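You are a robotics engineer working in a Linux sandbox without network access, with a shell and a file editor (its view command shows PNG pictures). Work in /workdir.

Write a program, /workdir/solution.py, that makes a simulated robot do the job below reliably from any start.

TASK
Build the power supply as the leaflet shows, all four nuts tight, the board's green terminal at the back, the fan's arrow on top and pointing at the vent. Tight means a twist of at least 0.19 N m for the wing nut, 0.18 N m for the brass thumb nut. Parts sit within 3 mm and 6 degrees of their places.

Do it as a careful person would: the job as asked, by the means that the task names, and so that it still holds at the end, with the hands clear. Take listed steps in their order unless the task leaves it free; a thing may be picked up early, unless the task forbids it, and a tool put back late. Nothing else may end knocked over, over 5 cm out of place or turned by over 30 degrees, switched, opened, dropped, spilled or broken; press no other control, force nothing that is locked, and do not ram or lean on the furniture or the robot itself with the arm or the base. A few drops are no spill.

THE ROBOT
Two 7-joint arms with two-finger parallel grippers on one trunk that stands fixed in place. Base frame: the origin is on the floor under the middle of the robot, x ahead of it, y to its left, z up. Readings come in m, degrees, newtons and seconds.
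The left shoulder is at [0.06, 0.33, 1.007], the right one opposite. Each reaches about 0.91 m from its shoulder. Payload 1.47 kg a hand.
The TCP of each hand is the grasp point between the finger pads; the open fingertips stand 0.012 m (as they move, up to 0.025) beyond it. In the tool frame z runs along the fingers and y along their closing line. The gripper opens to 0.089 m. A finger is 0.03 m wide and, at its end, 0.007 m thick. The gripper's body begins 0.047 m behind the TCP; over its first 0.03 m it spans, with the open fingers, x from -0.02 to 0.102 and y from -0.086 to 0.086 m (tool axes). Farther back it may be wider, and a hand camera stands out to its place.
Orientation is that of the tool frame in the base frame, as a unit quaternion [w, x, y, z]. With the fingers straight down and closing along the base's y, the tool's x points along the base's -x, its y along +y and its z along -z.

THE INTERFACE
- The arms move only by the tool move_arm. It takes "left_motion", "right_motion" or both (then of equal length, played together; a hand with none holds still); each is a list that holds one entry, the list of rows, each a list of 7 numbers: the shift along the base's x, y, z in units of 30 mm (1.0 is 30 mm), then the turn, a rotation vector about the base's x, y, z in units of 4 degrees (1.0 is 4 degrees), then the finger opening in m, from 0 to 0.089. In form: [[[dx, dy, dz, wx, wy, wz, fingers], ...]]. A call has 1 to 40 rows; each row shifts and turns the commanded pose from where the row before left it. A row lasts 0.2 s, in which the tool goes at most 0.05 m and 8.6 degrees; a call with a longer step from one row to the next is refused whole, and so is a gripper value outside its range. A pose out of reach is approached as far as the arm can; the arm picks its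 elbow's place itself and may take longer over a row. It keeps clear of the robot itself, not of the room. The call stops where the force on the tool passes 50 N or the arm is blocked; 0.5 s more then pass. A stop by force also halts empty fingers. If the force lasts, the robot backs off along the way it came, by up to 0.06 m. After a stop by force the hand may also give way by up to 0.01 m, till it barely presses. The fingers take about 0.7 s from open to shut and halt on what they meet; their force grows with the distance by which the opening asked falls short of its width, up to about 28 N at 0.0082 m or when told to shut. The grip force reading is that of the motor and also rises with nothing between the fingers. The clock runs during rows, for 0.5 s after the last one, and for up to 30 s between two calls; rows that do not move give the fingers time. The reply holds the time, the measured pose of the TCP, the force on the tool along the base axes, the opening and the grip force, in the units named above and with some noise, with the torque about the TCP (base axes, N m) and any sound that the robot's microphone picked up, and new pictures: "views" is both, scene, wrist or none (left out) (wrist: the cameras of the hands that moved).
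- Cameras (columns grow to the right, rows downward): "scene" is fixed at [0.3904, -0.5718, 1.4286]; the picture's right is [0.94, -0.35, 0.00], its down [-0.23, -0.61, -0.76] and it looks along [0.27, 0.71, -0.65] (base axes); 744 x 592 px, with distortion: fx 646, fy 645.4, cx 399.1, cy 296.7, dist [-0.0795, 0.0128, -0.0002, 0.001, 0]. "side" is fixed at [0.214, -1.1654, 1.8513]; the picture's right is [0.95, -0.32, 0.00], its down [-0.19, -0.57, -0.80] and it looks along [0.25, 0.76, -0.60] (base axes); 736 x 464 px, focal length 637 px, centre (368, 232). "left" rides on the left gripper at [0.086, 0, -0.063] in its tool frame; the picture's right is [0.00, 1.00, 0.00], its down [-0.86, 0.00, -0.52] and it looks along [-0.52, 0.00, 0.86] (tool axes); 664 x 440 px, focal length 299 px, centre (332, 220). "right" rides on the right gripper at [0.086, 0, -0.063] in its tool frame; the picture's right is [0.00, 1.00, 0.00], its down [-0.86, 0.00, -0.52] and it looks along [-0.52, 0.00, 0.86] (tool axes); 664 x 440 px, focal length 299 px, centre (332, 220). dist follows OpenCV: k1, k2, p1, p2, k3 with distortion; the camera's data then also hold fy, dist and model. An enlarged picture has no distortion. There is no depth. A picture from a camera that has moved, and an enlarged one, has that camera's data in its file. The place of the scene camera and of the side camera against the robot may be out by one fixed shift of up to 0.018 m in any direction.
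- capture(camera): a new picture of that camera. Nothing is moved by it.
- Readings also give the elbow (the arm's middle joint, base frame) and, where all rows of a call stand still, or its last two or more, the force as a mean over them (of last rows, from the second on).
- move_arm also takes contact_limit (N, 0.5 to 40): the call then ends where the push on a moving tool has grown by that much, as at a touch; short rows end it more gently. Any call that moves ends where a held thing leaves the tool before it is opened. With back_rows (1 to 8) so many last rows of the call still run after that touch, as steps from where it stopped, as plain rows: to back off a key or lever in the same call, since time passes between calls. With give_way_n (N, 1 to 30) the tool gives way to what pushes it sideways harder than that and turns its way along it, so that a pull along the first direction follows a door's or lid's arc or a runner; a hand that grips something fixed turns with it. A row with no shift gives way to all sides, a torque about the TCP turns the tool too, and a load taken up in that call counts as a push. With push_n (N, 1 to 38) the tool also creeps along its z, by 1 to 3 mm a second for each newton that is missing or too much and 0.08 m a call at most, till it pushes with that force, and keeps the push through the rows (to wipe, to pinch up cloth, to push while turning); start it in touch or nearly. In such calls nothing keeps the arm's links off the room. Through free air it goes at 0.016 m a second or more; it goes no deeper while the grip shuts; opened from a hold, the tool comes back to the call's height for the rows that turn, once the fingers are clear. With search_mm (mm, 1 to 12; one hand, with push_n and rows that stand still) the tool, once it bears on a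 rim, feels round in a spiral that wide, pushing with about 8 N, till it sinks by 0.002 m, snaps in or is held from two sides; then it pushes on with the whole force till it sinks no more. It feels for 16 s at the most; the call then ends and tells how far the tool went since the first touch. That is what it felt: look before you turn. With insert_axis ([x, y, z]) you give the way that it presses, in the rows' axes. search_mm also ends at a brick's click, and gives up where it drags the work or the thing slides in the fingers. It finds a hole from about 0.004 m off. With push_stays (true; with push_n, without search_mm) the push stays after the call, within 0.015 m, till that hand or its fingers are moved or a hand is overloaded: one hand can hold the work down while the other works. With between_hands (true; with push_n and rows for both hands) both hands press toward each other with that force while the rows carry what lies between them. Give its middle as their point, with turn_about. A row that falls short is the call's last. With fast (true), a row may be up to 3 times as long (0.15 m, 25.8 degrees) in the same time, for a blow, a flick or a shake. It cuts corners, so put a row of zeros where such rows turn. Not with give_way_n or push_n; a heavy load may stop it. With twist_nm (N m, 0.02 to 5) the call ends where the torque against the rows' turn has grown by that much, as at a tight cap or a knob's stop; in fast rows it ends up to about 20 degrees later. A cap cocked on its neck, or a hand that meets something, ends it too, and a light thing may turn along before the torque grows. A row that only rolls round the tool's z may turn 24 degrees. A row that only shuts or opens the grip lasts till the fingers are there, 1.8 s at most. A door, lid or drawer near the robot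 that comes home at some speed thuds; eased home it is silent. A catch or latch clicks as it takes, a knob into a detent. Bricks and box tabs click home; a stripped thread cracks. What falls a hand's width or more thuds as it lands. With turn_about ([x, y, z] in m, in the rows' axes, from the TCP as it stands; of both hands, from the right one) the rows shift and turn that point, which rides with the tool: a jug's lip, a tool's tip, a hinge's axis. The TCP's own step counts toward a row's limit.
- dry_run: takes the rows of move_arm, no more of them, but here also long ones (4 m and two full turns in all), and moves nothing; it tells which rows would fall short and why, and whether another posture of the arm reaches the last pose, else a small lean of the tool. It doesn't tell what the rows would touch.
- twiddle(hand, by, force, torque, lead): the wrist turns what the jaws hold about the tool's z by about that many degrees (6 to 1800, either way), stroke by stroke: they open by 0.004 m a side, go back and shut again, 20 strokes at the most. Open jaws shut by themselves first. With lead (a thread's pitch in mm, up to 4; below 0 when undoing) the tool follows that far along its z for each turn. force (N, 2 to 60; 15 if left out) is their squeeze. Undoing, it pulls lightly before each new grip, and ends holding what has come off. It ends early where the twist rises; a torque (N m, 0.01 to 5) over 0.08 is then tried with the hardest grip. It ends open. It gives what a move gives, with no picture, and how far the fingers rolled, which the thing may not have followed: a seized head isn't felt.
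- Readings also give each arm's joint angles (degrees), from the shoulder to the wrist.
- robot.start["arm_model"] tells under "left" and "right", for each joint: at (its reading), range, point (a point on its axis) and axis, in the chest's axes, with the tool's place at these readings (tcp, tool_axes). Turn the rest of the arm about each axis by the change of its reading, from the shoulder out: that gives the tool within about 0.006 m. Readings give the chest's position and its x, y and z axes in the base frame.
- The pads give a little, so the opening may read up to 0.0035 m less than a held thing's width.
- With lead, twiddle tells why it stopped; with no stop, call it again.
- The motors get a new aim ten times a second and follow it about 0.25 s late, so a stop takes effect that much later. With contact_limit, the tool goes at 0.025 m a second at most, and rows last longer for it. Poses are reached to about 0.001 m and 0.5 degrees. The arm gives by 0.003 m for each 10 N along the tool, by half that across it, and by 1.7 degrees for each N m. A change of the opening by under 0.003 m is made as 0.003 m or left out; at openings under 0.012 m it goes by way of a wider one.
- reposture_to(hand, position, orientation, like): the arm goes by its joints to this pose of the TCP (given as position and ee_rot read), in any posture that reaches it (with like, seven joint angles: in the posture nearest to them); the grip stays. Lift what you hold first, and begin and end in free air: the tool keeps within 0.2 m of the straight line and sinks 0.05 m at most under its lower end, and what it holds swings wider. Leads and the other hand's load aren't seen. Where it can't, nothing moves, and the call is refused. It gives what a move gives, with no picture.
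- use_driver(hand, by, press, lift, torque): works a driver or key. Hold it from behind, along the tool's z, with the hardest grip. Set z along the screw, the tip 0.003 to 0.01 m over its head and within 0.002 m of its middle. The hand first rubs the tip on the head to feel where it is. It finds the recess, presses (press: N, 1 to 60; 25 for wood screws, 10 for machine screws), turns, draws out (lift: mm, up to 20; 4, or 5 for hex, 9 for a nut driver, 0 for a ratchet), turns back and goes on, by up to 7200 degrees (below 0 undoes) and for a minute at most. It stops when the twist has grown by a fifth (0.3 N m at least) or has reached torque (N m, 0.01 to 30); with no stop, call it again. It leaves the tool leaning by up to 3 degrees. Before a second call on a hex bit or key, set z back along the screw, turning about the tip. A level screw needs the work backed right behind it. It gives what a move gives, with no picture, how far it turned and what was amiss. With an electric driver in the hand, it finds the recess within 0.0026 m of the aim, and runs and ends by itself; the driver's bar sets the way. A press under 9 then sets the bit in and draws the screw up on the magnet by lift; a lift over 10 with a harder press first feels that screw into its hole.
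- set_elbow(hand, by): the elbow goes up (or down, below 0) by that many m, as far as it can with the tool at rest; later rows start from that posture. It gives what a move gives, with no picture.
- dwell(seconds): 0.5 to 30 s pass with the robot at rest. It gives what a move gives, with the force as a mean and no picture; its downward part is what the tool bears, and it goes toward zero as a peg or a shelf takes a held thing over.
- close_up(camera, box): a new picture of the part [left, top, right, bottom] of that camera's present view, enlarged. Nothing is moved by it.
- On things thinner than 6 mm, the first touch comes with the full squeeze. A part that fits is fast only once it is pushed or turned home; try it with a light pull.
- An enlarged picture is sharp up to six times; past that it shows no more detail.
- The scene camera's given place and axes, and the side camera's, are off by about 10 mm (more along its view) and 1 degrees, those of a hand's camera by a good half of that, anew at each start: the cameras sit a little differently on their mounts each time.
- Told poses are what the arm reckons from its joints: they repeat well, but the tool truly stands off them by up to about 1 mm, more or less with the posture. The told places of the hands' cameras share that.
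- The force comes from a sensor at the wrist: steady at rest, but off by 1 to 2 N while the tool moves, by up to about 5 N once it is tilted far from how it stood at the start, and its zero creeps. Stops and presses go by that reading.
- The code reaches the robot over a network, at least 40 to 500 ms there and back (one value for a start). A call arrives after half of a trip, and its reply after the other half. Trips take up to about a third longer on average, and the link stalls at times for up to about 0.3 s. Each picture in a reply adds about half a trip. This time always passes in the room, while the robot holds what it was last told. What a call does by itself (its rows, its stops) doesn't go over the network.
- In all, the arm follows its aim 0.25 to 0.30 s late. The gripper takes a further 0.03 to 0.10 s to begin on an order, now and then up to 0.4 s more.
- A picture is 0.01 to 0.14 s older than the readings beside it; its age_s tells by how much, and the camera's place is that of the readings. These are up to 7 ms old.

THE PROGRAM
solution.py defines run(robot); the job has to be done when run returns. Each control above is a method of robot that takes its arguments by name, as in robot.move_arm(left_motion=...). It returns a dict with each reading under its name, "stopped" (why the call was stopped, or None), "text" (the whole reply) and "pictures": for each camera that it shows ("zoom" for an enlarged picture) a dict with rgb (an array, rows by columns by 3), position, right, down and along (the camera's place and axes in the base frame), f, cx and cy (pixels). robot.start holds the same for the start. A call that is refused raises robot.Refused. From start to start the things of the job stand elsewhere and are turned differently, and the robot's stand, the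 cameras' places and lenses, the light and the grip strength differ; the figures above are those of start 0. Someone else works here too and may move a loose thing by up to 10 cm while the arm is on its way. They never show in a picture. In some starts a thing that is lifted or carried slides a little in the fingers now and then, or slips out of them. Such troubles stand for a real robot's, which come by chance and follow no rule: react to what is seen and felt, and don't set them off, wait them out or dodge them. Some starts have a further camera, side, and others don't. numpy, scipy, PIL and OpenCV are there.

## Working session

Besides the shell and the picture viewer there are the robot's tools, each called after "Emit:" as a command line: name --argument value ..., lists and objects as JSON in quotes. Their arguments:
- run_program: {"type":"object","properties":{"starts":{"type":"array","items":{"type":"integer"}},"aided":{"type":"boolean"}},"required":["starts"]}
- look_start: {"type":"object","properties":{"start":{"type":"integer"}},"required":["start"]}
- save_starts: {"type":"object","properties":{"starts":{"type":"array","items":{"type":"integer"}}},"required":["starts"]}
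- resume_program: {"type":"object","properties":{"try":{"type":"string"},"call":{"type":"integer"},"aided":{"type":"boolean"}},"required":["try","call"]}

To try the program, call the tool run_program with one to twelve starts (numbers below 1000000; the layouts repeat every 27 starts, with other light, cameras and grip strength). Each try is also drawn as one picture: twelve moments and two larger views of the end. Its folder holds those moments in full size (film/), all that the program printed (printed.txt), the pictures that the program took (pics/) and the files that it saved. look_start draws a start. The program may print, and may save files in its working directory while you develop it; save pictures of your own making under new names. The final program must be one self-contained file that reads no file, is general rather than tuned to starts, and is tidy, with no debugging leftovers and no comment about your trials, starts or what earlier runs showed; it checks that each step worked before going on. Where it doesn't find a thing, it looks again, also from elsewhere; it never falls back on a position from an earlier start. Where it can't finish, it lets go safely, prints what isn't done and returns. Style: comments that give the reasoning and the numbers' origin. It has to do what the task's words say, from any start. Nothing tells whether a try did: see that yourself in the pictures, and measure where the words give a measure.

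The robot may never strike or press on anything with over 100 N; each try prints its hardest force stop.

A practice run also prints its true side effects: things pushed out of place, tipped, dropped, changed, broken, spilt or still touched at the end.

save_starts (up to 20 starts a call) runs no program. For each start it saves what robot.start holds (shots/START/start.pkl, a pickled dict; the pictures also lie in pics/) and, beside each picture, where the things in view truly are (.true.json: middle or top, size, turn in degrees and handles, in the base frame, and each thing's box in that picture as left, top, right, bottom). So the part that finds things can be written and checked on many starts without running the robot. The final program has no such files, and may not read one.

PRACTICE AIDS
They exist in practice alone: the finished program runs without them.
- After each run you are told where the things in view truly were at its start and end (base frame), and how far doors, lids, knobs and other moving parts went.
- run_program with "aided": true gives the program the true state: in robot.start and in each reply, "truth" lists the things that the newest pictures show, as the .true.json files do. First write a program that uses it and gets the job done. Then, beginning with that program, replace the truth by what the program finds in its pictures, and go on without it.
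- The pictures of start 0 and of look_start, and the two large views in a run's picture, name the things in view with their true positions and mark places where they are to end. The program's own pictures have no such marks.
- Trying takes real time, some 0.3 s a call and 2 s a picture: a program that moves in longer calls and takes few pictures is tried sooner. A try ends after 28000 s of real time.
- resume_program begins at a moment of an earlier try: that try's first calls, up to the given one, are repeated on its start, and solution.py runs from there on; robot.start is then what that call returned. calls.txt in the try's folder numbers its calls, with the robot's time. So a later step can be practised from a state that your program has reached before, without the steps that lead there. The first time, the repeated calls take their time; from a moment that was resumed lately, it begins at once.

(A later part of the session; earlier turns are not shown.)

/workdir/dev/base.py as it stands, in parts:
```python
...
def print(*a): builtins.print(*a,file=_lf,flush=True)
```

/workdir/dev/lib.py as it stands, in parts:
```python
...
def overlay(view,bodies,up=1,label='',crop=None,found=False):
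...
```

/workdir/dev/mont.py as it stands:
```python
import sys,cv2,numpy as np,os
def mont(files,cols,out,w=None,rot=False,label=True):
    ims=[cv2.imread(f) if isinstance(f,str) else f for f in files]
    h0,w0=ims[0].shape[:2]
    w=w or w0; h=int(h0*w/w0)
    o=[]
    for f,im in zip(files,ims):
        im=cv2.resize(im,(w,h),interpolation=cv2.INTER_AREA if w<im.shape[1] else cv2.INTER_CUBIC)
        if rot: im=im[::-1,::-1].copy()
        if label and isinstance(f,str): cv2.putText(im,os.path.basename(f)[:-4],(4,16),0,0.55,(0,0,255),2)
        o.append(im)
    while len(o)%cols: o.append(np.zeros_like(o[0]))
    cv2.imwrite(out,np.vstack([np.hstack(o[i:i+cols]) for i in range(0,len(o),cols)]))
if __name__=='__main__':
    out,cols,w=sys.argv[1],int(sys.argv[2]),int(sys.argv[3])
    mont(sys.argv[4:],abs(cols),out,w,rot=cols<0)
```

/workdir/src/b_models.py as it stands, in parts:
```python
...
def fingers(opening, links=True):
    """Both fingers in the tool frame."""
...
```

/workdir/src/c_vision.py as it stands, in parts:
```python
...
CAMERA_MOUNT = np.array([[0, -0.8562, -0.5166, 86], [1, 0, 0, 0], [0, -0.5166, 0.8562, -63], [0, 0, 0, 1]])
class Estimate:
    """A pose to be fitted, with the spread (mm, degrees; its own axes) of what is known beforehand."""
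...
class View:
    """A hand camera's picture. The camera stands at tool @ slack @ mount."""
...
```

```bash
cd /workdir; cat src/a_geometry.py src/b_models.py
```

```text
import functools
import itertools
from types import SimpleNamespace

import cv2
import numpy as np
from numpy.linalg import inv, norm
from scipy.spatial import ConvexHull
from scipy.spatial.transform import Rotation

# ---------------------------------------------------------------------------
# Geometry. Millimetres and degrees throughout; a pose is a 4 x 4 matrix.
# ---------------------------------------------------------------------------

X, Y, Z = np.eye(3)


def frame(shift=(0, 0, 0), turn=(0, 0, 0)):
    """The pose with this origin, turned by this rotation vector."""
    pose = np.eye(4)
    pose[:3, :3] = cv2.Rodrigues(np.radians(np.array(turn, float)))[0]
    pose[:3, 3] = shift
    return pose


def turn_of(pose):
    """The rotation vector of a pose, or of each in a stack."""
    return Rotation.from_matrix(pose[..., :3, :3]).as_rotvec(degrees=True)


def placed(pose, points):
    return np.asarray(points) @ pose[:3, :3].T + pose[:3, 3]


def turned_about(point, turn):
    """The motion that turns space about a point."""
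    return frame(point, turn) @ frame(-np.asarray(point))


def angle_between(a, b):
    return np.degrees(np.arctan2(norm(np.cross(a, b), axis=-1), np.sum(a * b, axis=-1)))


def azimuth(vector):
    return np.degrees(np.arctan2(vector[..., 1], vector[..., 0]))


def wrapped(angle, period=360):
    return (angle + period / 2) % period - period / 2


def ring(radius, z, centre=(0, 0), corners=36):
    a = np.arange(corners) * 2 * np.pi / corners
    return np.c_[centre[0] + radius * np.cos(a), centre[1] + radius * np.sin(a), np.full(corners, z)]


def lathe(profile, centre=(0, 0), corners=36):
    """Corners of a solid of revolution with this (radius, height) profile."""
    return np.vstack([ring(r, z, centre, corners) for r, z in profile])


def box(xs, ys, zs):
    return np.array(list(itertools.product(xs, ys, zs)), float)


class Shape:
    """Convex solids, black or not, and outlines (holes, prints) drawn on them, as points along their edges."""

    def __init__(self, solids=(), black=(), outlines=(), step=1.5):
        self.solids = [*solids, *black]
        self.black = np.arange(len(self.solids)) >= len(solids)
        planes, edges = [], []
        for corners, is_black in zip(self.solids, self.black):
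            hull = ConvexHull(corners)
            normals = hull.equations[:, :3]
            planes.append(np.unique(hull.equations.round(4), axis=0))
            for i, k in np.ndindex(hull.neighbors.shape):
                j, triangle = hull.neighbors[i, k], corners[hull.simplices[i]]
                if j > i and normals[i] @ normals[j] < 0.9999:
                    # Facets that only stand in for a round surface meet at under 35 degrees.
                    crease = not is_black and normals[i] @ normals[j] < np.cos(np.radians(35))
                    edges.append((triangle[k - 1], triangle[k - 2], normals[i], normals[j], crease, is_black))
        for corners, normal in outlines:
            edges += [(a, b, normal, normal, True, False) for a, b in zip(corners, np.roll(corners, 1, axis=0))]
        start, end, *traits = map(np.array, zip(*edges))
        counts = np.ceil(norm(end - start, axis=1) / step).astype(int)
        edge = np.repeat(np.arange(len(edges)), counts)
        self.strides = ((end - start) / counts[:, None])[edge]
        self.points = start[edge] + self.strides * np.concatenate([np.arange(n) + 0.5 for n in counts])[:, None]
        self.left, self.right, self.crease, self.on_black = (trait[edge] for trait in traits)
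        self.planes = np.vstack(planes)
        self.first_plane = np.cumsum([0] + [len(p) for p in planes[:-1]])
        self.middle = (self.points.min(0) + self.points.max(0)) / 2
        self.radius = norm(self.points - self.middle, axis=1).max()

    def crossings(self, points, eye, grow):
        """Where the line from each point (0) to the eye (1) enters and leaves each solid, grown by a margin."""
        normals, offsets = self.planes[:, :3], self.planes[:, 3] - grow
        here = points @ normals.T + offsets
        fall = here - (normals @ eye + offsets) + 1e-9
        crossing = here / fall
        return (np.maximum.reduceat(np.where(fall > 0, crossing, -np.inf), self.first_plane, axis=1),
                np.minimum.reduceat(np.where(fall < 0, crossing, 1), self.first_plane, axis=1))

    def contour(self, eye):
        """Indices of the points that show as an edge from there, and which of them are on a solid's outline."""
        rays = eye - self.points
        left, right = (rays * self.left).sum(1) > 0, (rays * self.right).sum(1) > 0
        index = np.flatnonzero((left != right) | (left & self.crease))
        enters, leaves = self.crossings(self.points[index], eye, -0.25)
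        # Black in front of black makes no edge either.
        lost = (enters < leaves) & ((leaves > 0) | self.on_black[index, None] & self.black)
        index = index[~lost.any(axis=1)]
        return index, (left != right)[index]


# ---------------------------------------------------------------------------
# Shapes. Their sizes come from fitting them to enlarged pictures of the kit.
# ---------------------------------------------------------------------------

TABLE_Z, MAT_Z, FLOOR_Z = 740.0, 752.0, 761.0

# Chassis frame: origin in the middle of its floor, x toward the vent, y to the back.
BOLTS = [(-100, 0, 44), (-22, 0, 44)]
THREADED_STUDS = [(84, 46, 23.2), (32, -46, 23.2)]
PLAIN_STUDS = [(32, 46, 20.8), (84, -46, 20.8)]


def chassis_shape():
    walls = [box((-145, -142), (-78, 78), (0, 26)), box((142, 145), (-77, 77), (0, 63.3)),
             box((-145, 145), (-80, -77), (0, 12.6)), box((-145, 145), (77, 80), (0, 26.3))]
    for side in (-1, 1):
        # The fan's guides: a cheek and a lip, each with a lead-in at the top.
        cheek = [box((114, 143), (side * 34.9, side * inner), (z,)) for inner, z in ((31, 0), (31, 31.5), (33, 35.4))]
        lip = [box((114, inner), (side * 34.9, side * 24), (z,)) for inner, z in ((117, 0), (117, 31.5), (115, 35.4))]
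        walls += [np.vstack(cheek), np.vstack(lip)]
    studs = [lathe([(3, 0), (3, top - 1.4), (1.9, top)], (x, y), 16)
             for x, y, top in BOLTS + THREADED_STUDS + PLAIN_STUDS]
    return Shape(studs, walls, step=3)


def holes(radius, height):
    return [(ring(radius, 0, corners=20), -Z), (ring(radius, height, corners=20), Z)]


def wing_nut_shape():
    outline = [(5.2, 1.4), (11.9, 5.2), (17.8, 12.1), (16.9, 17.8), (11, 17.8), (5.2, 7.7)]
    wings = [np.array([(x, side * y, z) for y, z in outline for x in (-1.5, 1.5)]) for side in (-1, 1)]
    return Shape([lathe([(7.05, 0), (7.05, 8.1)], corners=24), *wings], outlines=holes(3.3, 8.1), step=1)


def transformer_shape():
    shoulder = [(23.5 + 6.5 * np.sin(a), 6.5 - 6.5 * np.cos(a)) for a in np.radians([0, 30, 60, 90])]
    body = lathe(shoulder + [(r, 32 - z) for r, z in shoulder], corners=48)
    return Shape([body], outlines=holes(3.75, 32) + holes(12, 32), step=4)


def board_shape():
    # Of the 2 mm plate only the top face shows edges.
    plate, terminal = box((-35.1, 35.1), (-55.1, 55.1), (1.8, 2)), box((-23, -9), (30, 40), (2, 14))
    cans = [lathe([(10.8, 2), (10.8, 31.7)], (0, y), 24) for y in (-12, 12)]
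    marks = [(ring(3.5, 2, (x, y), 20), Z) for x in (-26, 26) for y in (-46, 46)]
    marks += [(ring(8, 31.7, (0, y), 24), Z) for y in (-12, 12)]
    return Shape([plate, terminal], cans + [box((9, 25), (-36, -24), (2, 9))], marks, step=3)


def fan_shape():
    arrow = [(8, 0), (0.8, 8.4), (0.8, 3.2), (-7.3, 3.2), (-7.3, -3.2), (0.8, -3.2), (0.8, -8.4)]
    label = np.roll(ring(11.5, 10, (0, 30)), 1, axis=1)
    return Shape(black=[box((-10, 10), (-30, 30), (0, 60))],
                 outlines=[(np.c_[arrow, np.full(7, 60)], Z), (label, X)], step=2)


CHASSIS = chassis_shape()


def fingertip(opening):
    """How far the tips stand beyond the TCP: they swing on 55 mm links, from 12 mm open to 25 mm shut."""
    return np.sqrt(55 ** 2 - (opening / 2 - 9) ** 2) - 30.4


@functools.cache
def fingers(opening, links=True):
    """Both fingers in the tool frame."""
    half, tip = opening / 2, fingertip(opening)

    def slab(half_width, ys, end, corner):
        return np.vstack([box((-half_width + inset, half_width - inset), ys, (end - back,))
                          for inset, back in ((corner, 0), (0.3 * corner, 0.3 * corner), (0, corner), (0, 40))])

    solids = []
    for side in (-1, 1):
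        inner = side * half
        solids += [slab(14.5, (inner, inner + side * 2.3), tip - 0.85, 2.1),  # rubber pad
                   slab(15.8, (inner + side * 1.8, inner + side * 7), tip, 2.7),  # steel plate
                   box((-7.8, 7.8), (inner + side * 4, inner + side * 14), (tip - 10.8, tip - 44))]  # rib
        if links:
            knuckle = side * (60 + 0.6 * half), -47 - 0.0005 * half ** 2.83
            solids.append(np.vstack([box((-14, 14), (inner + side * 2, inner + side * 18), (tip - 40, tip - 52)),
                                     box((-14, 14), (knuckle[0] - side * 30, knuckle[0]), (knuckle[1],))]))
    return Shape(black=solids, step=3)


HAND = Shape([np.vstack([box((-27, 27), (-53, 53), (-47,)), box((-38, 38), (-53, 53), (-150,))]),  # body
              box((27, 113), (-16, 16), (-58, -110)),  # camera on its stalk
              box((-59, -27), (-18, 18), (-82, -150)),  # connector
              lathe([(52, -150), (52, -300)], corners=12)], step=12)  # wrist
```

```bash
cd /workdir; cat src/c_vision.py src/d_arm.py
```

```text
# ---------------------------------------------------------------------------
# Vision: shapes are laid over the pictures and moved until their edges agree.
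# ---------------------------------------------------------------------------

# The hand camera in its tool frame, from the robot's description.
CAMERA_MOUNT = np.array([[0, -0.8562, -0.5166, 86], [1, 0, 0, 0], [0, -0.5166, 0.8562, -63], [0, 0, 0, 1]])


class Estimate:
    """A pose to be fitted, with the spread (mm, degrees; its own axes) of what is known beforehand."""

    def __init__(self, pose, shift, turn, shape=None):
        self.pose, self.prior, self.shape = pose.copy(), pose.copy(), shape
        self.spread = np.r_[np.broadcast_to(shift, 3), np.broadcast_to(turn, 3)]


class View:
    """A hand camera's picture. The camera stands at tool @ slack @ mount."""

    def __init__(self, picture, tool, slack, mount, screens):
        self.rgb, self.f = picture['rgb'], picture['f']
        # Pixel centres lie half a pixel inside the picture's edges.
        self.centre = np.array([picture['cx'], picture['cy']]) - 0.5
        self.size = np.array(self.rgb.shape[1::-1])
        self.tool, self.slack, self.mount, self.screens = tool, slack, mount, screens
        self.levels = {}

    @property
    def camera(self):
        return self.tool @ self.slack.pose @ self.mount.pose

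    def project(self, points):
        local = placed(inv(self.camera), points)
        depth = np.maximum(local[..., 2], 1)
        return self.centre + self.f * local[..., :2] / depth[..., None], depth

    def on_level(self, pixels, z):
        """Where the rays through these pixels meet the level plane at that height."""
        camera = self.camera
        rays = (np.asarray(pixels) - self.centre) / self.f @ camera[:3, :2].T + camera[:3, 2]
        return camera[:3, 3] + rays * (z - camera[2, 3]) / rays[..., 2:]

    def inside(self, pixels, margin=3):
        return ((pixels > margin) & (pixels < self.size - 1 - margin)).all(axis=-1)

    def blurred(self, stride):
        octave = int(np.log2(max(stride, 1)) + 0.5)
        if octave not in self.levels:
            self.levels[octave] = cv2.GaussianBlur(self.rgb.astype(np.float32), (0, 0), 0.7 * 2 ** octave)
        return self.levels[octave]

    def contour(self, shape, pose):
        """The shape's edge points that are in sight, with what is needed to compare them with the picture."""
        eye = self.camera[:3, 3]
        index, outline = shape.contour(placed(inv(pose), eye))
        world = placed(pose, shape.points[index])
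        pixels, depth = self.project(world)
        keep = self.inside(pixels) & (depth > 20)
        for screen, screen_pose in self.screens:
            if screen is not shape or norm(screen_pose[:3, 3] - pose[:3, 3]) > shape.radius:
                into = inv(screen_pose)
                enters, leaves = screen.crossings(placed(into, world[keep]), placed(into, eye), 0.7)
                keep[keep] = ~(np.maximum(enters, 0) < leaves).any(axis=1)
        index, outline, world, pixels, depth = (a[keep] for a in (index, outline, world, pixels, depth))
        along = self.project(world + shape.strides[index] @ pose[:3, :3].T)[0] - pixels
        outward = self.project(world + (shape.left + shape.right)[index] @ pose[:3, :3].T)[0] - pixels
        length = norm(along, axis=1) + 1e-9
        normals = along[:, ::-1] * (1, -1) / length[:, None]
        normals[(normals * outward).sum(1) < 0] *= -1
        # An edge between two faces of one colour may not show, so it counts less than the outline.
        return SimpleNamespace(points=shape.points[index], pixels=pixels, normals=normals, scale=depth / self.f,
                               black=shape.on_black[index], weights=length * depth / self.f * (0.5 + 0.5 * outline))

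    def match(self, body, reach):
        """Pairs each edge point of the body with the likeliest edge within reach (mm) along its normal."""
        edge = self.contour(body.shape, body.pose)
        count = len(edge.points)
        if count < 5:
            return None
        edge.reach = max(reach / np.median(edge.scale), 1.5)
        stride = max(1.0, edge.reach / 6)
        half = int(np.ceil(edge.reach / stride)) + 2
        steps = np.arange(-half, half + 1) * stride
        across = edge.normals[:, None, None] * steps[:, None]
        along = (edge.normals[:, ::-1] * (1, -1))[:, None, None] * (np.arange(-1, 2) * stride)[:, None, None]
        grid = (edge.pixels[:, None, None] + across + along).astype(np.float32).reshape(count, -1, 2)
        patch = cv2.remap(self.blurred(stride), grid, None, cv2.INTER_LINEAR, borderMode=cv2.BORDER_REPLICATE)
        patch = patch.reshape(count, 3, -1, 3)
        change = (patch[:, :, 2:] - patch[:, :, :-2]).mean(1)
        rise = norm(change, axis=-1) * ((change.sum(-1) > 0) | ~edge.black[:, None])
        drift = norm(patch[:, 2, 2:-2] - patch[:, 0, 2:-2], axis=-1)
        before, peak, after = rise[:, :-2], rise[:, 1:-1], rise[:, 2:]
        # Grain gives steps of a few grey levels; a true edge is stronger and runs along the model's.
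        clarity = np.clip((peak - 1.5 * drift - 4) / 12, 0, 1) * (peak >= before) * (peak >= after)
        merit = clarity * peak ** 0.4 * np.exp(-(steps[2:-2] / edge.reach) ** 2)
        best = np.arange(count), merit.argmax(axis=1)
        between = (before - after)[best] / np.minimum(2 * (before + after - 2 * peak)[best], -1e-3)
        edge.offsets = steps[2:-2][best[1]] + np.clip(between, -0.5, 0.5) * stride
        edge.found = edge.pixels + edge.normals * edge.offsets[:, None]
        edge.clarity = clarity[best]
        return edge


def fit(unknowns, sightings, reaches=(3, 1.5, 0.8, 0.4)):
    """Moves the unknown estimates till the edges of each (body, view) agree: robust Gauss-Newton."""
    for reach in reaches:
        matches = [(body, view, match) for body, view in sightings if (match := view.match(body, reach))]
        for _ in range(3):
            stiffness = np.diag(np.concatenate([e.spread ** -2.0 for e in unknowns]))
            strays = [inv(e.pose) @ e.prior for e in unknowns]
            pull = stiffness @ np.concatenate([np.r_[s[:3, 3], turn_of(s)] for s in strays])
            for body, view, match in matches:
                world = placed(body.pose, match.points)
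                pixels, depth = view.project(world)
                normals = match.normals
                misses = ((match.found - pixels) * normals).sum(1)
                # The direction in space, per pixel, in which each point must move to cross its edge.
                slopes = np.c_[normals, -((pixels - view.centre) * normals).sum(1) / view.f]
                slopes = slopes @ view.camera[:3, :3].T * (view.f / depth)[:, None]
                frames = {body: (body.pose, 1), view.mount: (view.camera, -1),
                          view.slack: (view.tool @ view.slack.pose, -1)}
                jacobian = np.zeros((len(world), len(unknowns), 6))
                for i, unknown in enumerate(unknowns):
                    if unknown in frames:
                        pose, sign = frames[unknown]
                        twists = np.radians(np.cross(world - pose[:3, 3], slopes))
                        jacobian[:, i] = sign * np.c_[slopes @ pose[:3, :3], twists @ pose[:3, :3]]
                jacobian = jacobian.reshape(len(world), -1)
                # Edges are good to 0.4 px and the model to 0.15 mm; errors stay alike over some 5 mm of edge.
                variance = 0.4 ** 2 + (0.15 / match.scale) ** 2
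                weights = match.clarity * match.weights / 5 / variance
                weights = weights / (1 + (3 * misses / match.reach) ** 2)
                stiffness += jacobian.T @ (jacobian * weights[:, None])
                pull += jacobian.T @ (misses * weights)
            for unknown, step in zip(unknowns, np.linalg.solve(stiffness, pull).reshape(-1, 6)):
                unknown.pose = unknown.pose @ frame(step[:3], step[3:])


def agreement(body, views):
    """The share of the body's edges in sight that the pictures confirm, and the length in sight (mm)."""
    confirmed = total = 0.0
    for view in views:
        if match := view.match(body, 0.6):
            near = np.exp(-(match.offsets / match.reach) ** 2)
            confirmed += match.weights @ (match.clarity * near)
            total += match.weights.sum()
    return confirmed / (total + 1e-6), total


def slide(shape, poses, view, span):
    """Slides each pose level by up to span, to where the picture's edges run most like its own; best first."""
    middle = placed(poses[0], shape.middle)
    pixel, depth = view.project(middle)
    # Coarse cells forgive the few degrees between one trial pose and the next.
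    cell = max(1.0, min(shape.radius / 12, 4) * view.f / depth)
    scope, body = (int(1.3 * size * view.f / depth / cell) + 2 for size in (span, shape.radius))
    half = scope + body
    warp = np.c_[np.eye(2) * cell, pixel - half * cell]
    small = cv2.warpAffine(view.blurred(cell), warp, (2 * half + 1,) * 2, borderMode=cv2.BORDER_REPLICATE,
                           flags=cv2.INTER_LINEAR | cv2.WARP_INVERSE_MAP)
    slope = (cv2.Sobel(small, -1, 1, 0) + 1j * cv2.Sobel(small, -1, 0, 1)) / 4
    # Squaring a gradient drops its sign; edges across the model's then count against it, so clutter scores nothing.
    field = (slope ** 2).sum(-1)
    field *= np.clip((np.sqrt(abs(field)) - 5) / 25, 0, 1) / (abs(field) + 1e-6)
    field = np.dstack([field.real, field.imag]).astype(np.float32)
    distance = norm(np.mgrid[-scope:scope + 1, -scope:scope + 1], axis=0) / scope
    results = []
    for pose in poses:
        edge = view.contour(shape, pose)
        if len(edge.points) < 10:
            continue
        own = placed(pose, shape.middle)
        cells = np.clip(np.round((edge.pixels - view.project(own)[0]) / cell).astype(int) + body, 0, 2 * body)
        runs = (edge.normals @ (1, 1j)) ** 2 * edge.weights / edge.weights.sum()
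        template = np.zeros((2 * body + 1, 2 * body + 1, 2), np.float32)
        np.add.at(template, (cells[:, 1], cells[:, 0]), np.c_[runs.real, runs.imag])
        score = cv2.matchTemplate(field, template, cv2.TM_CCORR) - (distance > 1)
        _, best, _, where = cv2.minMaxLoc(score)
        moved = view.on_level(pixel + (np.array(where) - scope) * cell, own[2])
        results.append((best, frame(moved - own) @ pose))
    return sorted(results, key=lambda result: -result[0])


# ---------------------------------------------------------------------------
# The arms.
# ---------------------------------------------------------------------------

DOWN = frame(turn=(180, 0, 0))  # fingers straight down, the camera on the +x side
OPEN = 89.0


def aimed(heading, tilt):
    """The tool with its camera on the side of this azimuth, and its fingers tipped toward that side."""
    return frame(turn=(0, 0, heading)) @ frame(turn=(0, -tilt, 0)) @ DOWN


class Arm:
    """One arm with its hand and camera."""

    def __init__(self, robot, side):
        self.robot, self.side, self.reading = robot, side, robot.start
        model = robot.start['arm_model'][side]
        chest = np.eye(4)
        chest[:3, :3], chest[:3, 3] = np.transpose(robot.start['chest axes']), robot.start['chest position']
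        self.zero, self.limits = np.array(model['at']), np.array(model['range'])
        self.pivots = 1000 * placed(chest, model['point'])
        self.axes = np.array(model['axis']) @ chest[:3, :3].T
        self.axes /= norm(self.axes, axis=1)[:, None]
        self.zero_tool = frame(1000 * placed(chest, model['tcp']))
        self.zero_tool[:3, :3] = Rotation.from_matrix(chest[:3, :3] @ np.transpose(model['tool_axes'])).as_matrix()
        self.shoulder = self.pivots[0]
        self.aim, self.opening = self.pose, OPEN
        # The description allows the camera about 6 mm and 0.6 degrees of error on its mount.
        self.mount = Estimate(CAMERA_MOUNT, 6, 0.6)

    # Readings

    def read(self, name):
        return np.array(self.reading[f'{self.side}_{name}'])

    @property
    def pose(self):
        return frame(1000 * self.read('position'), Rotation.from_quat(np.roll(self.read('ee_rot'), -1)).as_rotvec(True))

    @property
    def width(self):
        return 1000 * float(self.read('gripper_width'))

    # Kinematics

    def chain(self, joints):
        """Tool poses, joint places and joint axes for a stack of joint angles."""
        motion = np.tile(np.eye(4), (len(joints), 1, 1))
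        pivots, axes = [], []
        for pivot, axis, angles in zip(self.pivots, self.axes, (joints - self.zero).T):
            pivots.append(motion[:, :3, :3] @ pivot + motion[:, :3, 3])
            axes.append(motion[:, :3, :3] @ axis)
            motion[:, :3, :3] = motion[:, :3, :3] @ Rotation.from_rotvec(np.outer(angles, axis), True).as_matrix()
            motion[:, :3, 3] = pivots[-1] - motion[:, :3, :3] @ pivot
        return motion @ self.zero_tool, np.stack(pivots, 1), np.stack(axes, 1)

    def solve(self, poses):
        """Joint angles with the elbow up for a stack of tool poses, and whether each is a sound posture."""
        joints = np.tile([0., 15, 0, 95, 0, 60, 0], (len(poses), 1))
        ahead = self.chain(joints[:1])[0][0, :3, 3] - self.shoulder
        wrists = poses[:, :3, 3] - 247 * poses[:, :3, 2] - self.shoulder
        joints[:, 0] = (azimuth(wrists) - azimuth(ahead)) * np.sign(self.axes[0, 2])
        tools, _, axes = self.chain(joints)
        have, want = tools[:, :3, 0], poses[:, :3, 0]
        joints[:, 6] = np.degrees(np.arctan2((np.cross(have, want) * axes[:, 6]).sum(1), (have * want).sum(1)))
        # The joints that swing the elbow aside are used sparingly.
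        freedom = np.array([1, 1, 0.3, 1, 0.7, 1, 1])
        for _ in range(30):
            tools, pivots, axes = self.chain(joints)
            miss = np.c_[poses[:, :3, 3] - tools[:, :3, 3], 250 * np.radians(turn_of(poses @ inv(tools)))]
            slopes = np.concatenate([np.cross(axes, tools[:, None, :3, 3] - pivots), 250 * axes], 2) * freedom[:, None]
            damping = (10 + 0.3 * (miss ** 2).sum(1))[:, None, None] * np.eye(6)
            step = slopes @ np.linalg.solve(slopes.transpose(0, 2, 1) @ slopes + damping, miss[..., None])
            joints = wrapped(joints + np.degrees(step[..., 0]) * freedom)
            joints[:, 3] = np.maximum(joints[:, 3], 28)
        # Straight moves let the elbow wander, which needs spare travel; a straight wrist would flip over.
        spare = np.minimum(joints - self.limits[:, 0], self.limits[:, 1] - joints)
        return joints, (norm(miss, axis=1) < 1) & (spare.min(1) > 15) & (joints[:, 5] > 12)

    def spare_reach(self, poses):
        """How much further the arm could stretch: 645 mm to a wrist that lies 247 mm back and 76 mm aside."""
        way = poses[..., :3, 3] - self.shoulder
        along = (way * poses[..., :3, 2]).sum(-1)
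        aside = np.sqrt(np.maximum((way ** 2).sum(-1) - along ** 2, 0))
        return 645 - np.hypot(along - 247, aside - 76)

    def bearing(self, points):
        return azimuth(points - self.shoulder)

    def lean_and_spin(self, poses):
        """The tool's lean from straight down (a rotation vector), and its camera's azimuth less the arm's."""
        pivot = np.cross(-Z, poses[..., :3, 2])
        lean = pivot * (angle_between(-Z, poses[..., :3, 2]) / (norm(pivot, axis=-1) + 1e-9))[..., None]
        side = Rotation.from_rotvec(-lean, degrees=True).apply(np.array(poses[..., :3, 0]))
        return lean, wrapped(azimuth(side) - self.bearing(poses[..., :3, 3]))

    def way(self, start, goal, step=45, turn=7.5):
        """Poses along the straight line, turning the way round that keeps the last joint off its stop."""
        ends = np.array([start, goal])
        leans, spins = self.lean_and_spin(ends)
        places = ends[:, :3, 3]
        headings = spins + self.bearing(places)
        angle = np.hypot(norm(leans[1] - leans[0]), headings[1] - headings[0])
        count = int(np.ceil(max(norm(places[1] - places[0]) / step, angle / turn, 1)))
        shares = [np.array([1 - i / count, i / count]) for i in range(1, count + 1)]
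        return [frame(s @ places, s @ leans) @ aimed(s @ headings, 0) for s in shares]

    # Controls

    def call(self, control, **arguments):
        self.reading = getattr(self.robot, control)(**arguments)
        if self.reading['stopped']:
            self.aim = self.pose
        return self.reading['stopped']

    def play(self, poses, openings=None, **limits):
        """Goes through the poses, a row each. Returns why it was stopped, or None."""
        openings = np.broadcast_to(self.opening if openings is None else openings, len(poses))
        for first in range(0, len(poses), 40):
            rows = []
            for pose, self.opening in zip(poses[first:first + 40], openings[first:]):
                shift, turn = pose[:3, 3] - self.aim[:3, 3], turn_of(pose @ inv(self.aim))
                rows.append([float(v) for v in (*shift / 30, *turn / 4, self.opening / 1000)])
                self.aim = pose
            if stopped := self.call('move_arm', **{f'{self.side}_motion': [rows]}, **limits):
                return stopped
        return None

    def glide(self, goal, opening=None, step=45, rest=0, **limits):
        return self.play(self.way(self.aim, goal, step) + [goal] * rest, opening, **limits)

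    def swing(self, goal):
        """Goes by the joints, which also brings the elbow back up. Returns whether it got there."""
        like = self.solve(goal[None])[0][0]
        orientation = np.roll(Rotation.from_matrix(goal[:3, :3]).as_quat(), 1)
        try:
            stopped = self.call('reposture_to', hand=self.side, position=(goal[:3, 3] / 1000).tolist(),
                                orientation=orientation.tolist(), like=like.tolist())
        except self.robot.Refused:
            return False
        if not stopped:
            self.aim = goal
        return not stopped

    def at(self, goal, within=3):
        return norm(self.pose[:3, 3] - goal[:3, 3]) < within and norm(turn_of(inv(goal) @ self.pose)) < 2

    def look(self, *targets, screens=()):
        """One picture for each target: None for the whole view, or (point, radius) for an enlarged one."""
        # The tool truly stands up to a millimetre off its reading, alike for all pictures from one place.
        slack = Estimate(np.eye(4), 0.5, 0.1)
        views = []
        for target in targets:
            if target is None:
                picture = self.robot.capture(camera=self.side)['pictures'][self.side]
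            else:
                x, y, depth = placed(inv(self.pose @ self.mount.pose), target[0])
                size = np.array([332, 220])
                half = size * np.clip(299 * target[1] / depth / 220, 1 / 6, 1)
                centre = np.clip(size + 299 * np.array([x, y]) / depth, half, 2 * size - half)
                window = np.r_[centre - half, centre + half].round().astype(int).tolist()
                picture = self.robot.close_up(camera=self.side, box=window)['pictures']['zoom']
            # The picture tells the hand's turn more finely than the rounded quaternion does.
            turn = Rotation.from_matrix(np.c_[picture['right'], picture['down'], picture['along']]).as_matrix()
            tool = self.pose
            tool[:3, :3] = turn @ CAMERA_MOUNT[:3, :3].T
            views.append(View(picture, tool, slack, self.mount, [(fingers(round(self.width)), tool), *screens]))
            views[-1].hand, views[-1].width = self.side, self.width  #DEV
        return views

    def vantage(self, target, distance, spin=0):
        """A pose within reach that shows the target just over the fingers, from as nearly above as can be."""
        sight = CAMERA_MOUNT @ frame(turn=(8, 0, 0))
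        for tilt, back, turn in itertools.product((39, 50, 60), (1, 1.3), (spin, spin / 2)):
            pose = aimed(self.bearing(target) + turn, tilt)
            pose = frame(target - placed(pose @ sight, (0, 0, distance * back))) @ pose
            if self.spare_reach(pose) > 10 and self.solve(pose[None])[1][0]:
                return pose
        return None
```

```bash
cd /workdir; cat dev/lib.py dev/build.py dev/collect.py dev/truth.py
```

```text
import sys,pickle,time,os,glob,json
os.environ.setdefault('OMP_NUM_THREADS','1'); os.environ.setdefault('OPENBLAS_NUM_THREADS','1')
sys.path.insert(0,'/workdir/dev')
import build
for _f in sorted(glob.glob('/workdir/src/[a-y]_*.py')): exec(compile(open(_f).read(),_f,'exec'))
from mont import mont
np.set_printoptions(precision=2,suppress=True,linewidth=170)
def overlay(view,bodies,up=1,label='',crop=None,found=False):
    im=cv2.resize(view.rgb[...,::-1],None,fx=up,fy=up,interpolation=cv2.INTER_CUBIC); allp=[]
    for b in bodies:
        m=view.match(b,0.6)
        if not m: continue
        px=m.found-m.normals*m.offsets[:,None]; allp.append(px)
        q=m.clarity*np.exp(-(m.offsets/m.reach)**2)
        for p,n,c in zip(px,m.normals,q):
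            t=n[::-1]*(1,-1)*2; a=((p+.5)*up-.5+t)*16; bb=((p+.5)*up-.5-t)*16
            cv2.line(im,tuple(int(x) for x in a),tuple(int(x) for x in bb),(0,0,255) if c<.3 else (255,0,255) if c<.6 else (255,255,0),1,cv2.LINE_AA,4)
    if crop and allp:
        P=np.vstack(allp)*up; c=(P.min(0)+P.max(0))/2; r=(P.max(0)-P.min(0)).max()*crop/2+4
        s=400/(2*r); im=cv2.warpAffine(im,np.array([[s,0,200-s*c[0]],[0,s,200-s*c[1]]]),(400,400),flags=cv2.INTER_AREA if s<1 else cv2.INTER_LINEAR)
    elif crop: im=cv2.resize(im,(400,400))
    cv2.putText(im,label,(4,18),0,0.55,(0,0,255),2)
    return im
def told(p):
    T=np.eye(4); T[:3,:3]=Rotation.from_matrix(np.c_[p['right'],p['down'],p['along']]).as_matrix(); T[:3,3]=np.array(p['position'])*1000; return T
def load_old(run,mode='cam'):
    L=pickle.load(open(f'/workdir/runs/{run}/log.pkl','rb')); mounts={h:Estimate(CAMERA_MOUNT,8,0.7) for h in('left','right')}; V=[]; last=None
    for i,e in enumerate(L):
        if e['cam'] not in mounts: continue
        T=told(e['pic'])@inv(CAMERA_MOUNT)
        if mode=='tcp': T[:3,3]=np.array(e['state'][e['cam']+'_position'])*1000
        if last is None or norm(T-last)>0.5: slack=Estimate(np.eye(4),0.5,0.1)
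        last=T
        scr=[(gripper_shape(round(e['state'][e['cam']+'_gripper_width']*1000)),T)] if 'gripper_shape' in globals() else []
        v=View(e['pic'],T,slack,mounts[e['cam']],scr); v.tag=e['tag']; v.i=i; v.hand=e['cam']; v.state=e['state']; V.append(v)
    return V,mounts
def pv(T): return np.r_[T[:3,3],turn_of(T)]
from scipy.spatial import cKDTree
def shape_fit(builder,par,names,bodies_views,free=(),reach=0.8,sig=1.0):
    """one Gauss-Newton step on shape parameters jointly with poses; bodies_views: [(body,[views])]"""
    base=builder(**par); D=[]
    for n in names:
        s=builder(**{**par,n:par[n]+0.04})
        f=np.c_[s.points,s.left+s.right]; _,j=cKDTree(f).query(np.c_[base.points,base.left+base.right])
        d=s.points[j]-base.points; t=base.strides/norm(base.strides,axis=1)[:,None]; d-=t*(d*t).sum(1)[:,None]
        d[norm(d,axis=1)>0.2]=0; D.append(d/0.04)
    D=np.array(D); tree=cKDTree(base.points)
    U=[b for b,_ in bodies_views]+list(free); k=len(names)
    H=np.diag(np.r_[np.full(k,sig**-2.),np.concatenate([e.spread**-2. for e in U])])
    g=H@np.r_[np.zeros(k),np.concatenate([pv(inv(e.pose)@e.prior) for e in U])]
    for body,views in bodies_views:
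        body.shape=base
        for view in views:
            m=view.match(body,reach)
            if not m: continue
            world=placed(body.pose,m.points); px,depth=view.project(world); n=m.normals; r=m.offsets
            sl=np.c_[n,-((px-view.centre)*n).sum(1)/view.f]@view.camera[:3,:3].T*(view.f/depth)[:,None]
            fr={body:(body.pose,1),view.mount:(view.camera,-1),view.slack:(view.tool@view.slack.pose,-1)}
            J=np.zeros((len(r),len(U),6))
            for i,u in enumerate(U):
                if u in fr:
                    P,s=fr[u]; J[:,i]=s*np.c_[sl@P[:3,:3],np.radians(np.cross(world-P[:3,3],sl))@P[:3,:3]]
            J=np.c_[(D[:,tree.query(m.points)[1]]*(sl@body.pose[:3,:3])).sum(2).T,J.reshape(len(r),-1)]
            w=m.clarity*m.weights/5/(.16+(.1/m.scale)**2)/(1+(3*r/m.reach)**2)
            H+=J.T@(J*w[:,None]); g+=J.T@(r*w)
    x=np.linalg.solve(H,g); sd=np.sqrt(np.diag(inv(H)))
    for n,d in zip(names,x): par[n]=par[n]+float(d)
    for u,s in zip(U,x[k:].reshape(-1,6)): u.pose=u.pose@frame(s[:3],s[3:])
    base=builder(**par)
    for b,_ in bodies_views: b.shape=base
    return ' '.join(f'{n}={par[n]:.2f}'+('?' if s>.25 else '') for n,s in zip(names,sd))
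import inspect
def defaults(f): return {k:v.default for k,v in inspect.signature(f).parameters.items()}
def load_cal(mode='cam'):
    V,mounts=load_old('006_start0',mode); C=pickle.load(open('/workdir/dev/cal.pkl','rb'))
    mounts['left'].pose=CAMERA_MOUNT@frame((-8.85,-.9,-.3),np.degrees([.0029,-.0008,-.0032]))
    mounts['right'].pose=CAMERA_MOUNT@frame((-3.2,2.9,-7.3),np.degrees([.0015,.0101,-.0012]))
    for v in V:
        T=np.eye(4); T[:3,:3]=Rotation.from_matrix(C[v.i]['R']).as_matrix(); T[:3,3]=C[v.i]['c']*1000
        v.slack.pose=inv(v.tool)@T@inv(v.mount.pose)
    return V,mounts
import glob,sys,re
def source(dev=True):
    s=''.join(open(f).read() for f in sorted(glob.glob('/workdir/src/[a-y]_*.py')))
    if dev: return s
    return '\n'.join(l for l in s.split('\n') if '#DEV' not in l)
if __name__=='__main__':
    mode=sys.argv[1]
    s=source(mode!='final')
    if mode!='final':
        for extra in sys.argv[1:]: s+='\n\n'+open(f'/workdir/dev/{extra}.py').read()
    open('/workdir/solution.py','w').write(s); compile(s,'solution.py','exec'); print(len(s.split('\n')),'lines')
import sys,pickle,os
sys.path.insert(0,'/workdir/dev')
import truth
def run(robot):
    i=int(os.getcwd().split('start')[-1]); c,yaw,_,_=truth.chassis(i); CH=frame((*(c*1000),761),(0,0,np.degrees(yaw)))
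    A={h:Arm(robot,h) for h in('left','right')}; log=[]; lf=open('log.txt','w')
    def go(a,P,tag,*targets):
        if P is None: print('none',tag,file=lf); return
        t=a.reading['time_s']; ok=a.swing(P)
        print(tag,a.side,ok,round(a.reading['time_s']-t,1),P[:3,3].round(),a.read('joint angles').round(),a.solve(P[None])[0][0].round(),file=lf,flush=True)
        if targets and ok:
            for v in a.look(*targets): log.append(dict(tag=tag,hand=a.side,width=a.width,tool=v.tool,f=v.f,c=v.centre+.5,png=cv2.imencode('.png',v.rgb)[1]))
    def park(a):
        p=np.array([400,470*np.sign(a.shoulder[1]),1030.]); go(a,frame(p)@aimed(a.bearing(p),20),'park')
    park(A['left'])
    a=A['right']; go(a,a.vantage(np.array([620,40,761.]),420,-20),'first',None)
    T=truth.things(i)
    for h,s in(('right',1),('left',-1)):
        a=A[h]
        go(a,a.vantage(placed(CH,(0,0,0)),230,60*s),'cal',None,(placed(a.vantage(placed(CH,(0,0,0)),230,60*s),(0,0,10)),45))
        for x in(110,330):
            p=placed(CH,(s*x,-70,0)); go(a,a.vantage(p,340,np.degrees(yaw)+90-a.bearing(p)),'survey',None)
        for t in T:
            p=np.array(t['centre'])*1000
            if (h=='right')!=(p[1]<0): continue
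            if t['tilt'] not in(0,180) and not(t['name']=='wing nut' and t['tilt']==90 and i%3 and p[2]>755) or t['name']=='brass thumb nut' and p[2]<750:
                for tilt in(0,15,30,45):
                    P=frame(p+(0,0,45+max(t['size'])*500))@aimed(a.bearing(p),tilt); P=P@frame((0,0,-20))
                    if a.spare_reach(P)>10: break
                go(a,P,t['name'],(p,20+max(t['size'])*600))
                a.glide(frame((0,0,60))@a.aim)
        if h=='right' and i%9==0:
            for w in(20,60):
                p=placed(CH,(370,-170,0)); p[2]=790; P=frame(p)@aimed(a.bearing(p),0); go(a,frame((0,0,80))@P,'touch'); a.glide(P,w,rest=3)
                P[2,3]=752+fingertip(w)+3; a.glide(P,rest=2); f0=a.read('mean force')
                for k in range(8):
                    a.glide(frame((0,0,-.7))@a.aim,rest=2); print('touch',w,a.width,round(a.pose[2,3]-752-fingertip(a.width),2),a.read('mean force')-f0,file=lf)
                    if abs(a.read('mean force')-f0)[2]>5: break
                a.glide(frame((0,0,100))@a.aim,OPEN)
        park(a)
    pickle.dump(log,open('views.pkl','wb'))
import json,glob,numpy as np
def things(i):
    th={}
    for f in sorted(glob.glob(f'/workdir/shots/{i%27}/pics/*.true.json')):
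        for t in json.load(open(f))['things']: th[(t['name'],tuple(t['centre']))]=t
    return list(th.values())
def chassis(i):
    T=things(i); b=[t for t in T if t['name']=='rectifier board'][0]
    P=np.array([t['centre'][:2] for t in T if t['name'] in('rubber pad','steel clamp disc')]).mean(0)
    d=np.array(b['centre'][:2])-P
    yaw=np.arctan2(d[1],d[0])-np.arctan2(98,480)
    R=np.array([[np.cos(yaw),-np.sin(yaw)],[np.sin(yaw),np.cos(yaw)]])
    return np.array(b['centre'][:2])-R@[0.2147,0.0142],yaw,R,d@R
if __name__=='__main__':
    S=np.array([[0.06,0.33],[0.06,-0.33]])
    for i in range(27):
        c,yaw,R,d=chassis(i)
        s=''
        for n,p in dict(B1=(-100,0),B2=(-22,0),FL=(32,-46),BL=(32,46),BR=(84,46),slot=(127,0),board0=(215,14)).items():
            X=c+R@np.array(p)/1000; s+=f' {n} '+'/'.join(f'{x*1000:.0f}' for x in np.linalg.norm(S-X,axis=1))
        b=[t for t in things(i) if t['name']=='rectifier board'][0]
        print(i,(c*1000).round(),round(np.degrees(yaw),1),b['yaw'],(d*1000).round(),s)
```

```bash
cd /workdir; sed -i 's/                self.aim = pose$/                self.aim = pose.copy()/; s/            self.aim = goal$/            self.aim = goal.copy()/' src/d_arm.py; grep -n "self.aim =" src/d_arm.py
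cat >> dev/lib.py <<'E'
def load_views(run):
    L=pickle.load(open(f'/workdir/runs/{run}/views.pkl','rb')); mounts={h:Estimate(CAMERA_MOUNT,6,0.6) for h in('left','right')}; V=[]; last=None
    for e in L:
        T=e['tool']
        if last is None or norm(T-last)>0.5: slack=Estimate(np.eye(4),0.5,0.1)
        last=T
        pic=dict(rgb=cv2.imdecode(e['png'],1),f=e['f'],cx=e['c'][0],cy=e['c'][1])
        v=View(pic,T,slack,mounts[e['hand']],[(fingers(round(e['width'])),T)]); v.tag=e['tag']; v.hand=e['hand']; v.width=e['width']; V.append(v)
    return V,mounts
E
cat > /tmp/v.py <<'E'
import sys; sys.path.insert(0,'/workdir/dev')
from lib import *
V,m=load_views(sys.argv[1])
print([(v.tag,v.hand,v.rgb.shape) for v in V])
mont([overlay(v,[],label=v.tag+' '+v.hand) for v in V if v.tag in('first','cal','survey')],3,'/tmp/m.png',664)
E
cat dev/mont.py; python /tmp/v.py 011_start1
```

```text
117:            self.aim = self.pose
128:                self.aim = pose.copy()
146:            self.aim = goal.copy()
import sys,cv2,numpy as np,os
def mont(files,cols,out,w=None,rot=False,label=True):
    ims=[cv2.imread(f) if isinstance(f,str) else f for f in files]
    h0,w0=ims[0].shape[:2]
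    w=w or w0; h=int(h0*w/w0)
    o=[]
    for f,im in zip(files,ims):
        im=cv2.resize(im,(w,h),interpolation=cv2.INTER_AREA if w<im.shape[1] else cv2.INTER_CUBIC)
        if rot: im=im[::-1,::-1].copy()
        if label and isinstance(f,str): cv2.putText(im,os.path.basename(f)[:-4],(4,16),0,0.55,(0,0,255),2)
        o.append(im)
    while len(o)%cols: o.append(np.zeros_like(o[0]))
    cv2.imwrite(out,np.vstack([np.hstack(o[i:i+cols]) for i in range(0,len(o),cols)]))
if __name__=='__main__':
    out,cols,w=sys.argv[1],int(sys.argv[2]),int(sys.argv[3])
    mont(sys.argv[4:],abs(cols),out,w,rot=cols<0)
[('first', 'right', (440, 664, 3)), ('cal', 'right', (440, 664, 3)), ('cal', 'right', (440, 664, 3)), ('survey', 'right', (440, 664, 3)), ('survey', 'right', (440, 664, 3)), ('brass thumb nut', 'right', (440, 664, 3)), ('brass thumb nut', 'right', (440, 664, 3)), ('cal', 'left', (440, 664, 3)), ('cal', 'left', (440, 664, 3)), ('survey', 'left', (440, 664, 3)), ('survey', 'left', (440, 664, 3)), ('ring transformer', 'left', (440, 664, 3)), ('ring transformer', 'left', (440, 664, 3))]
```

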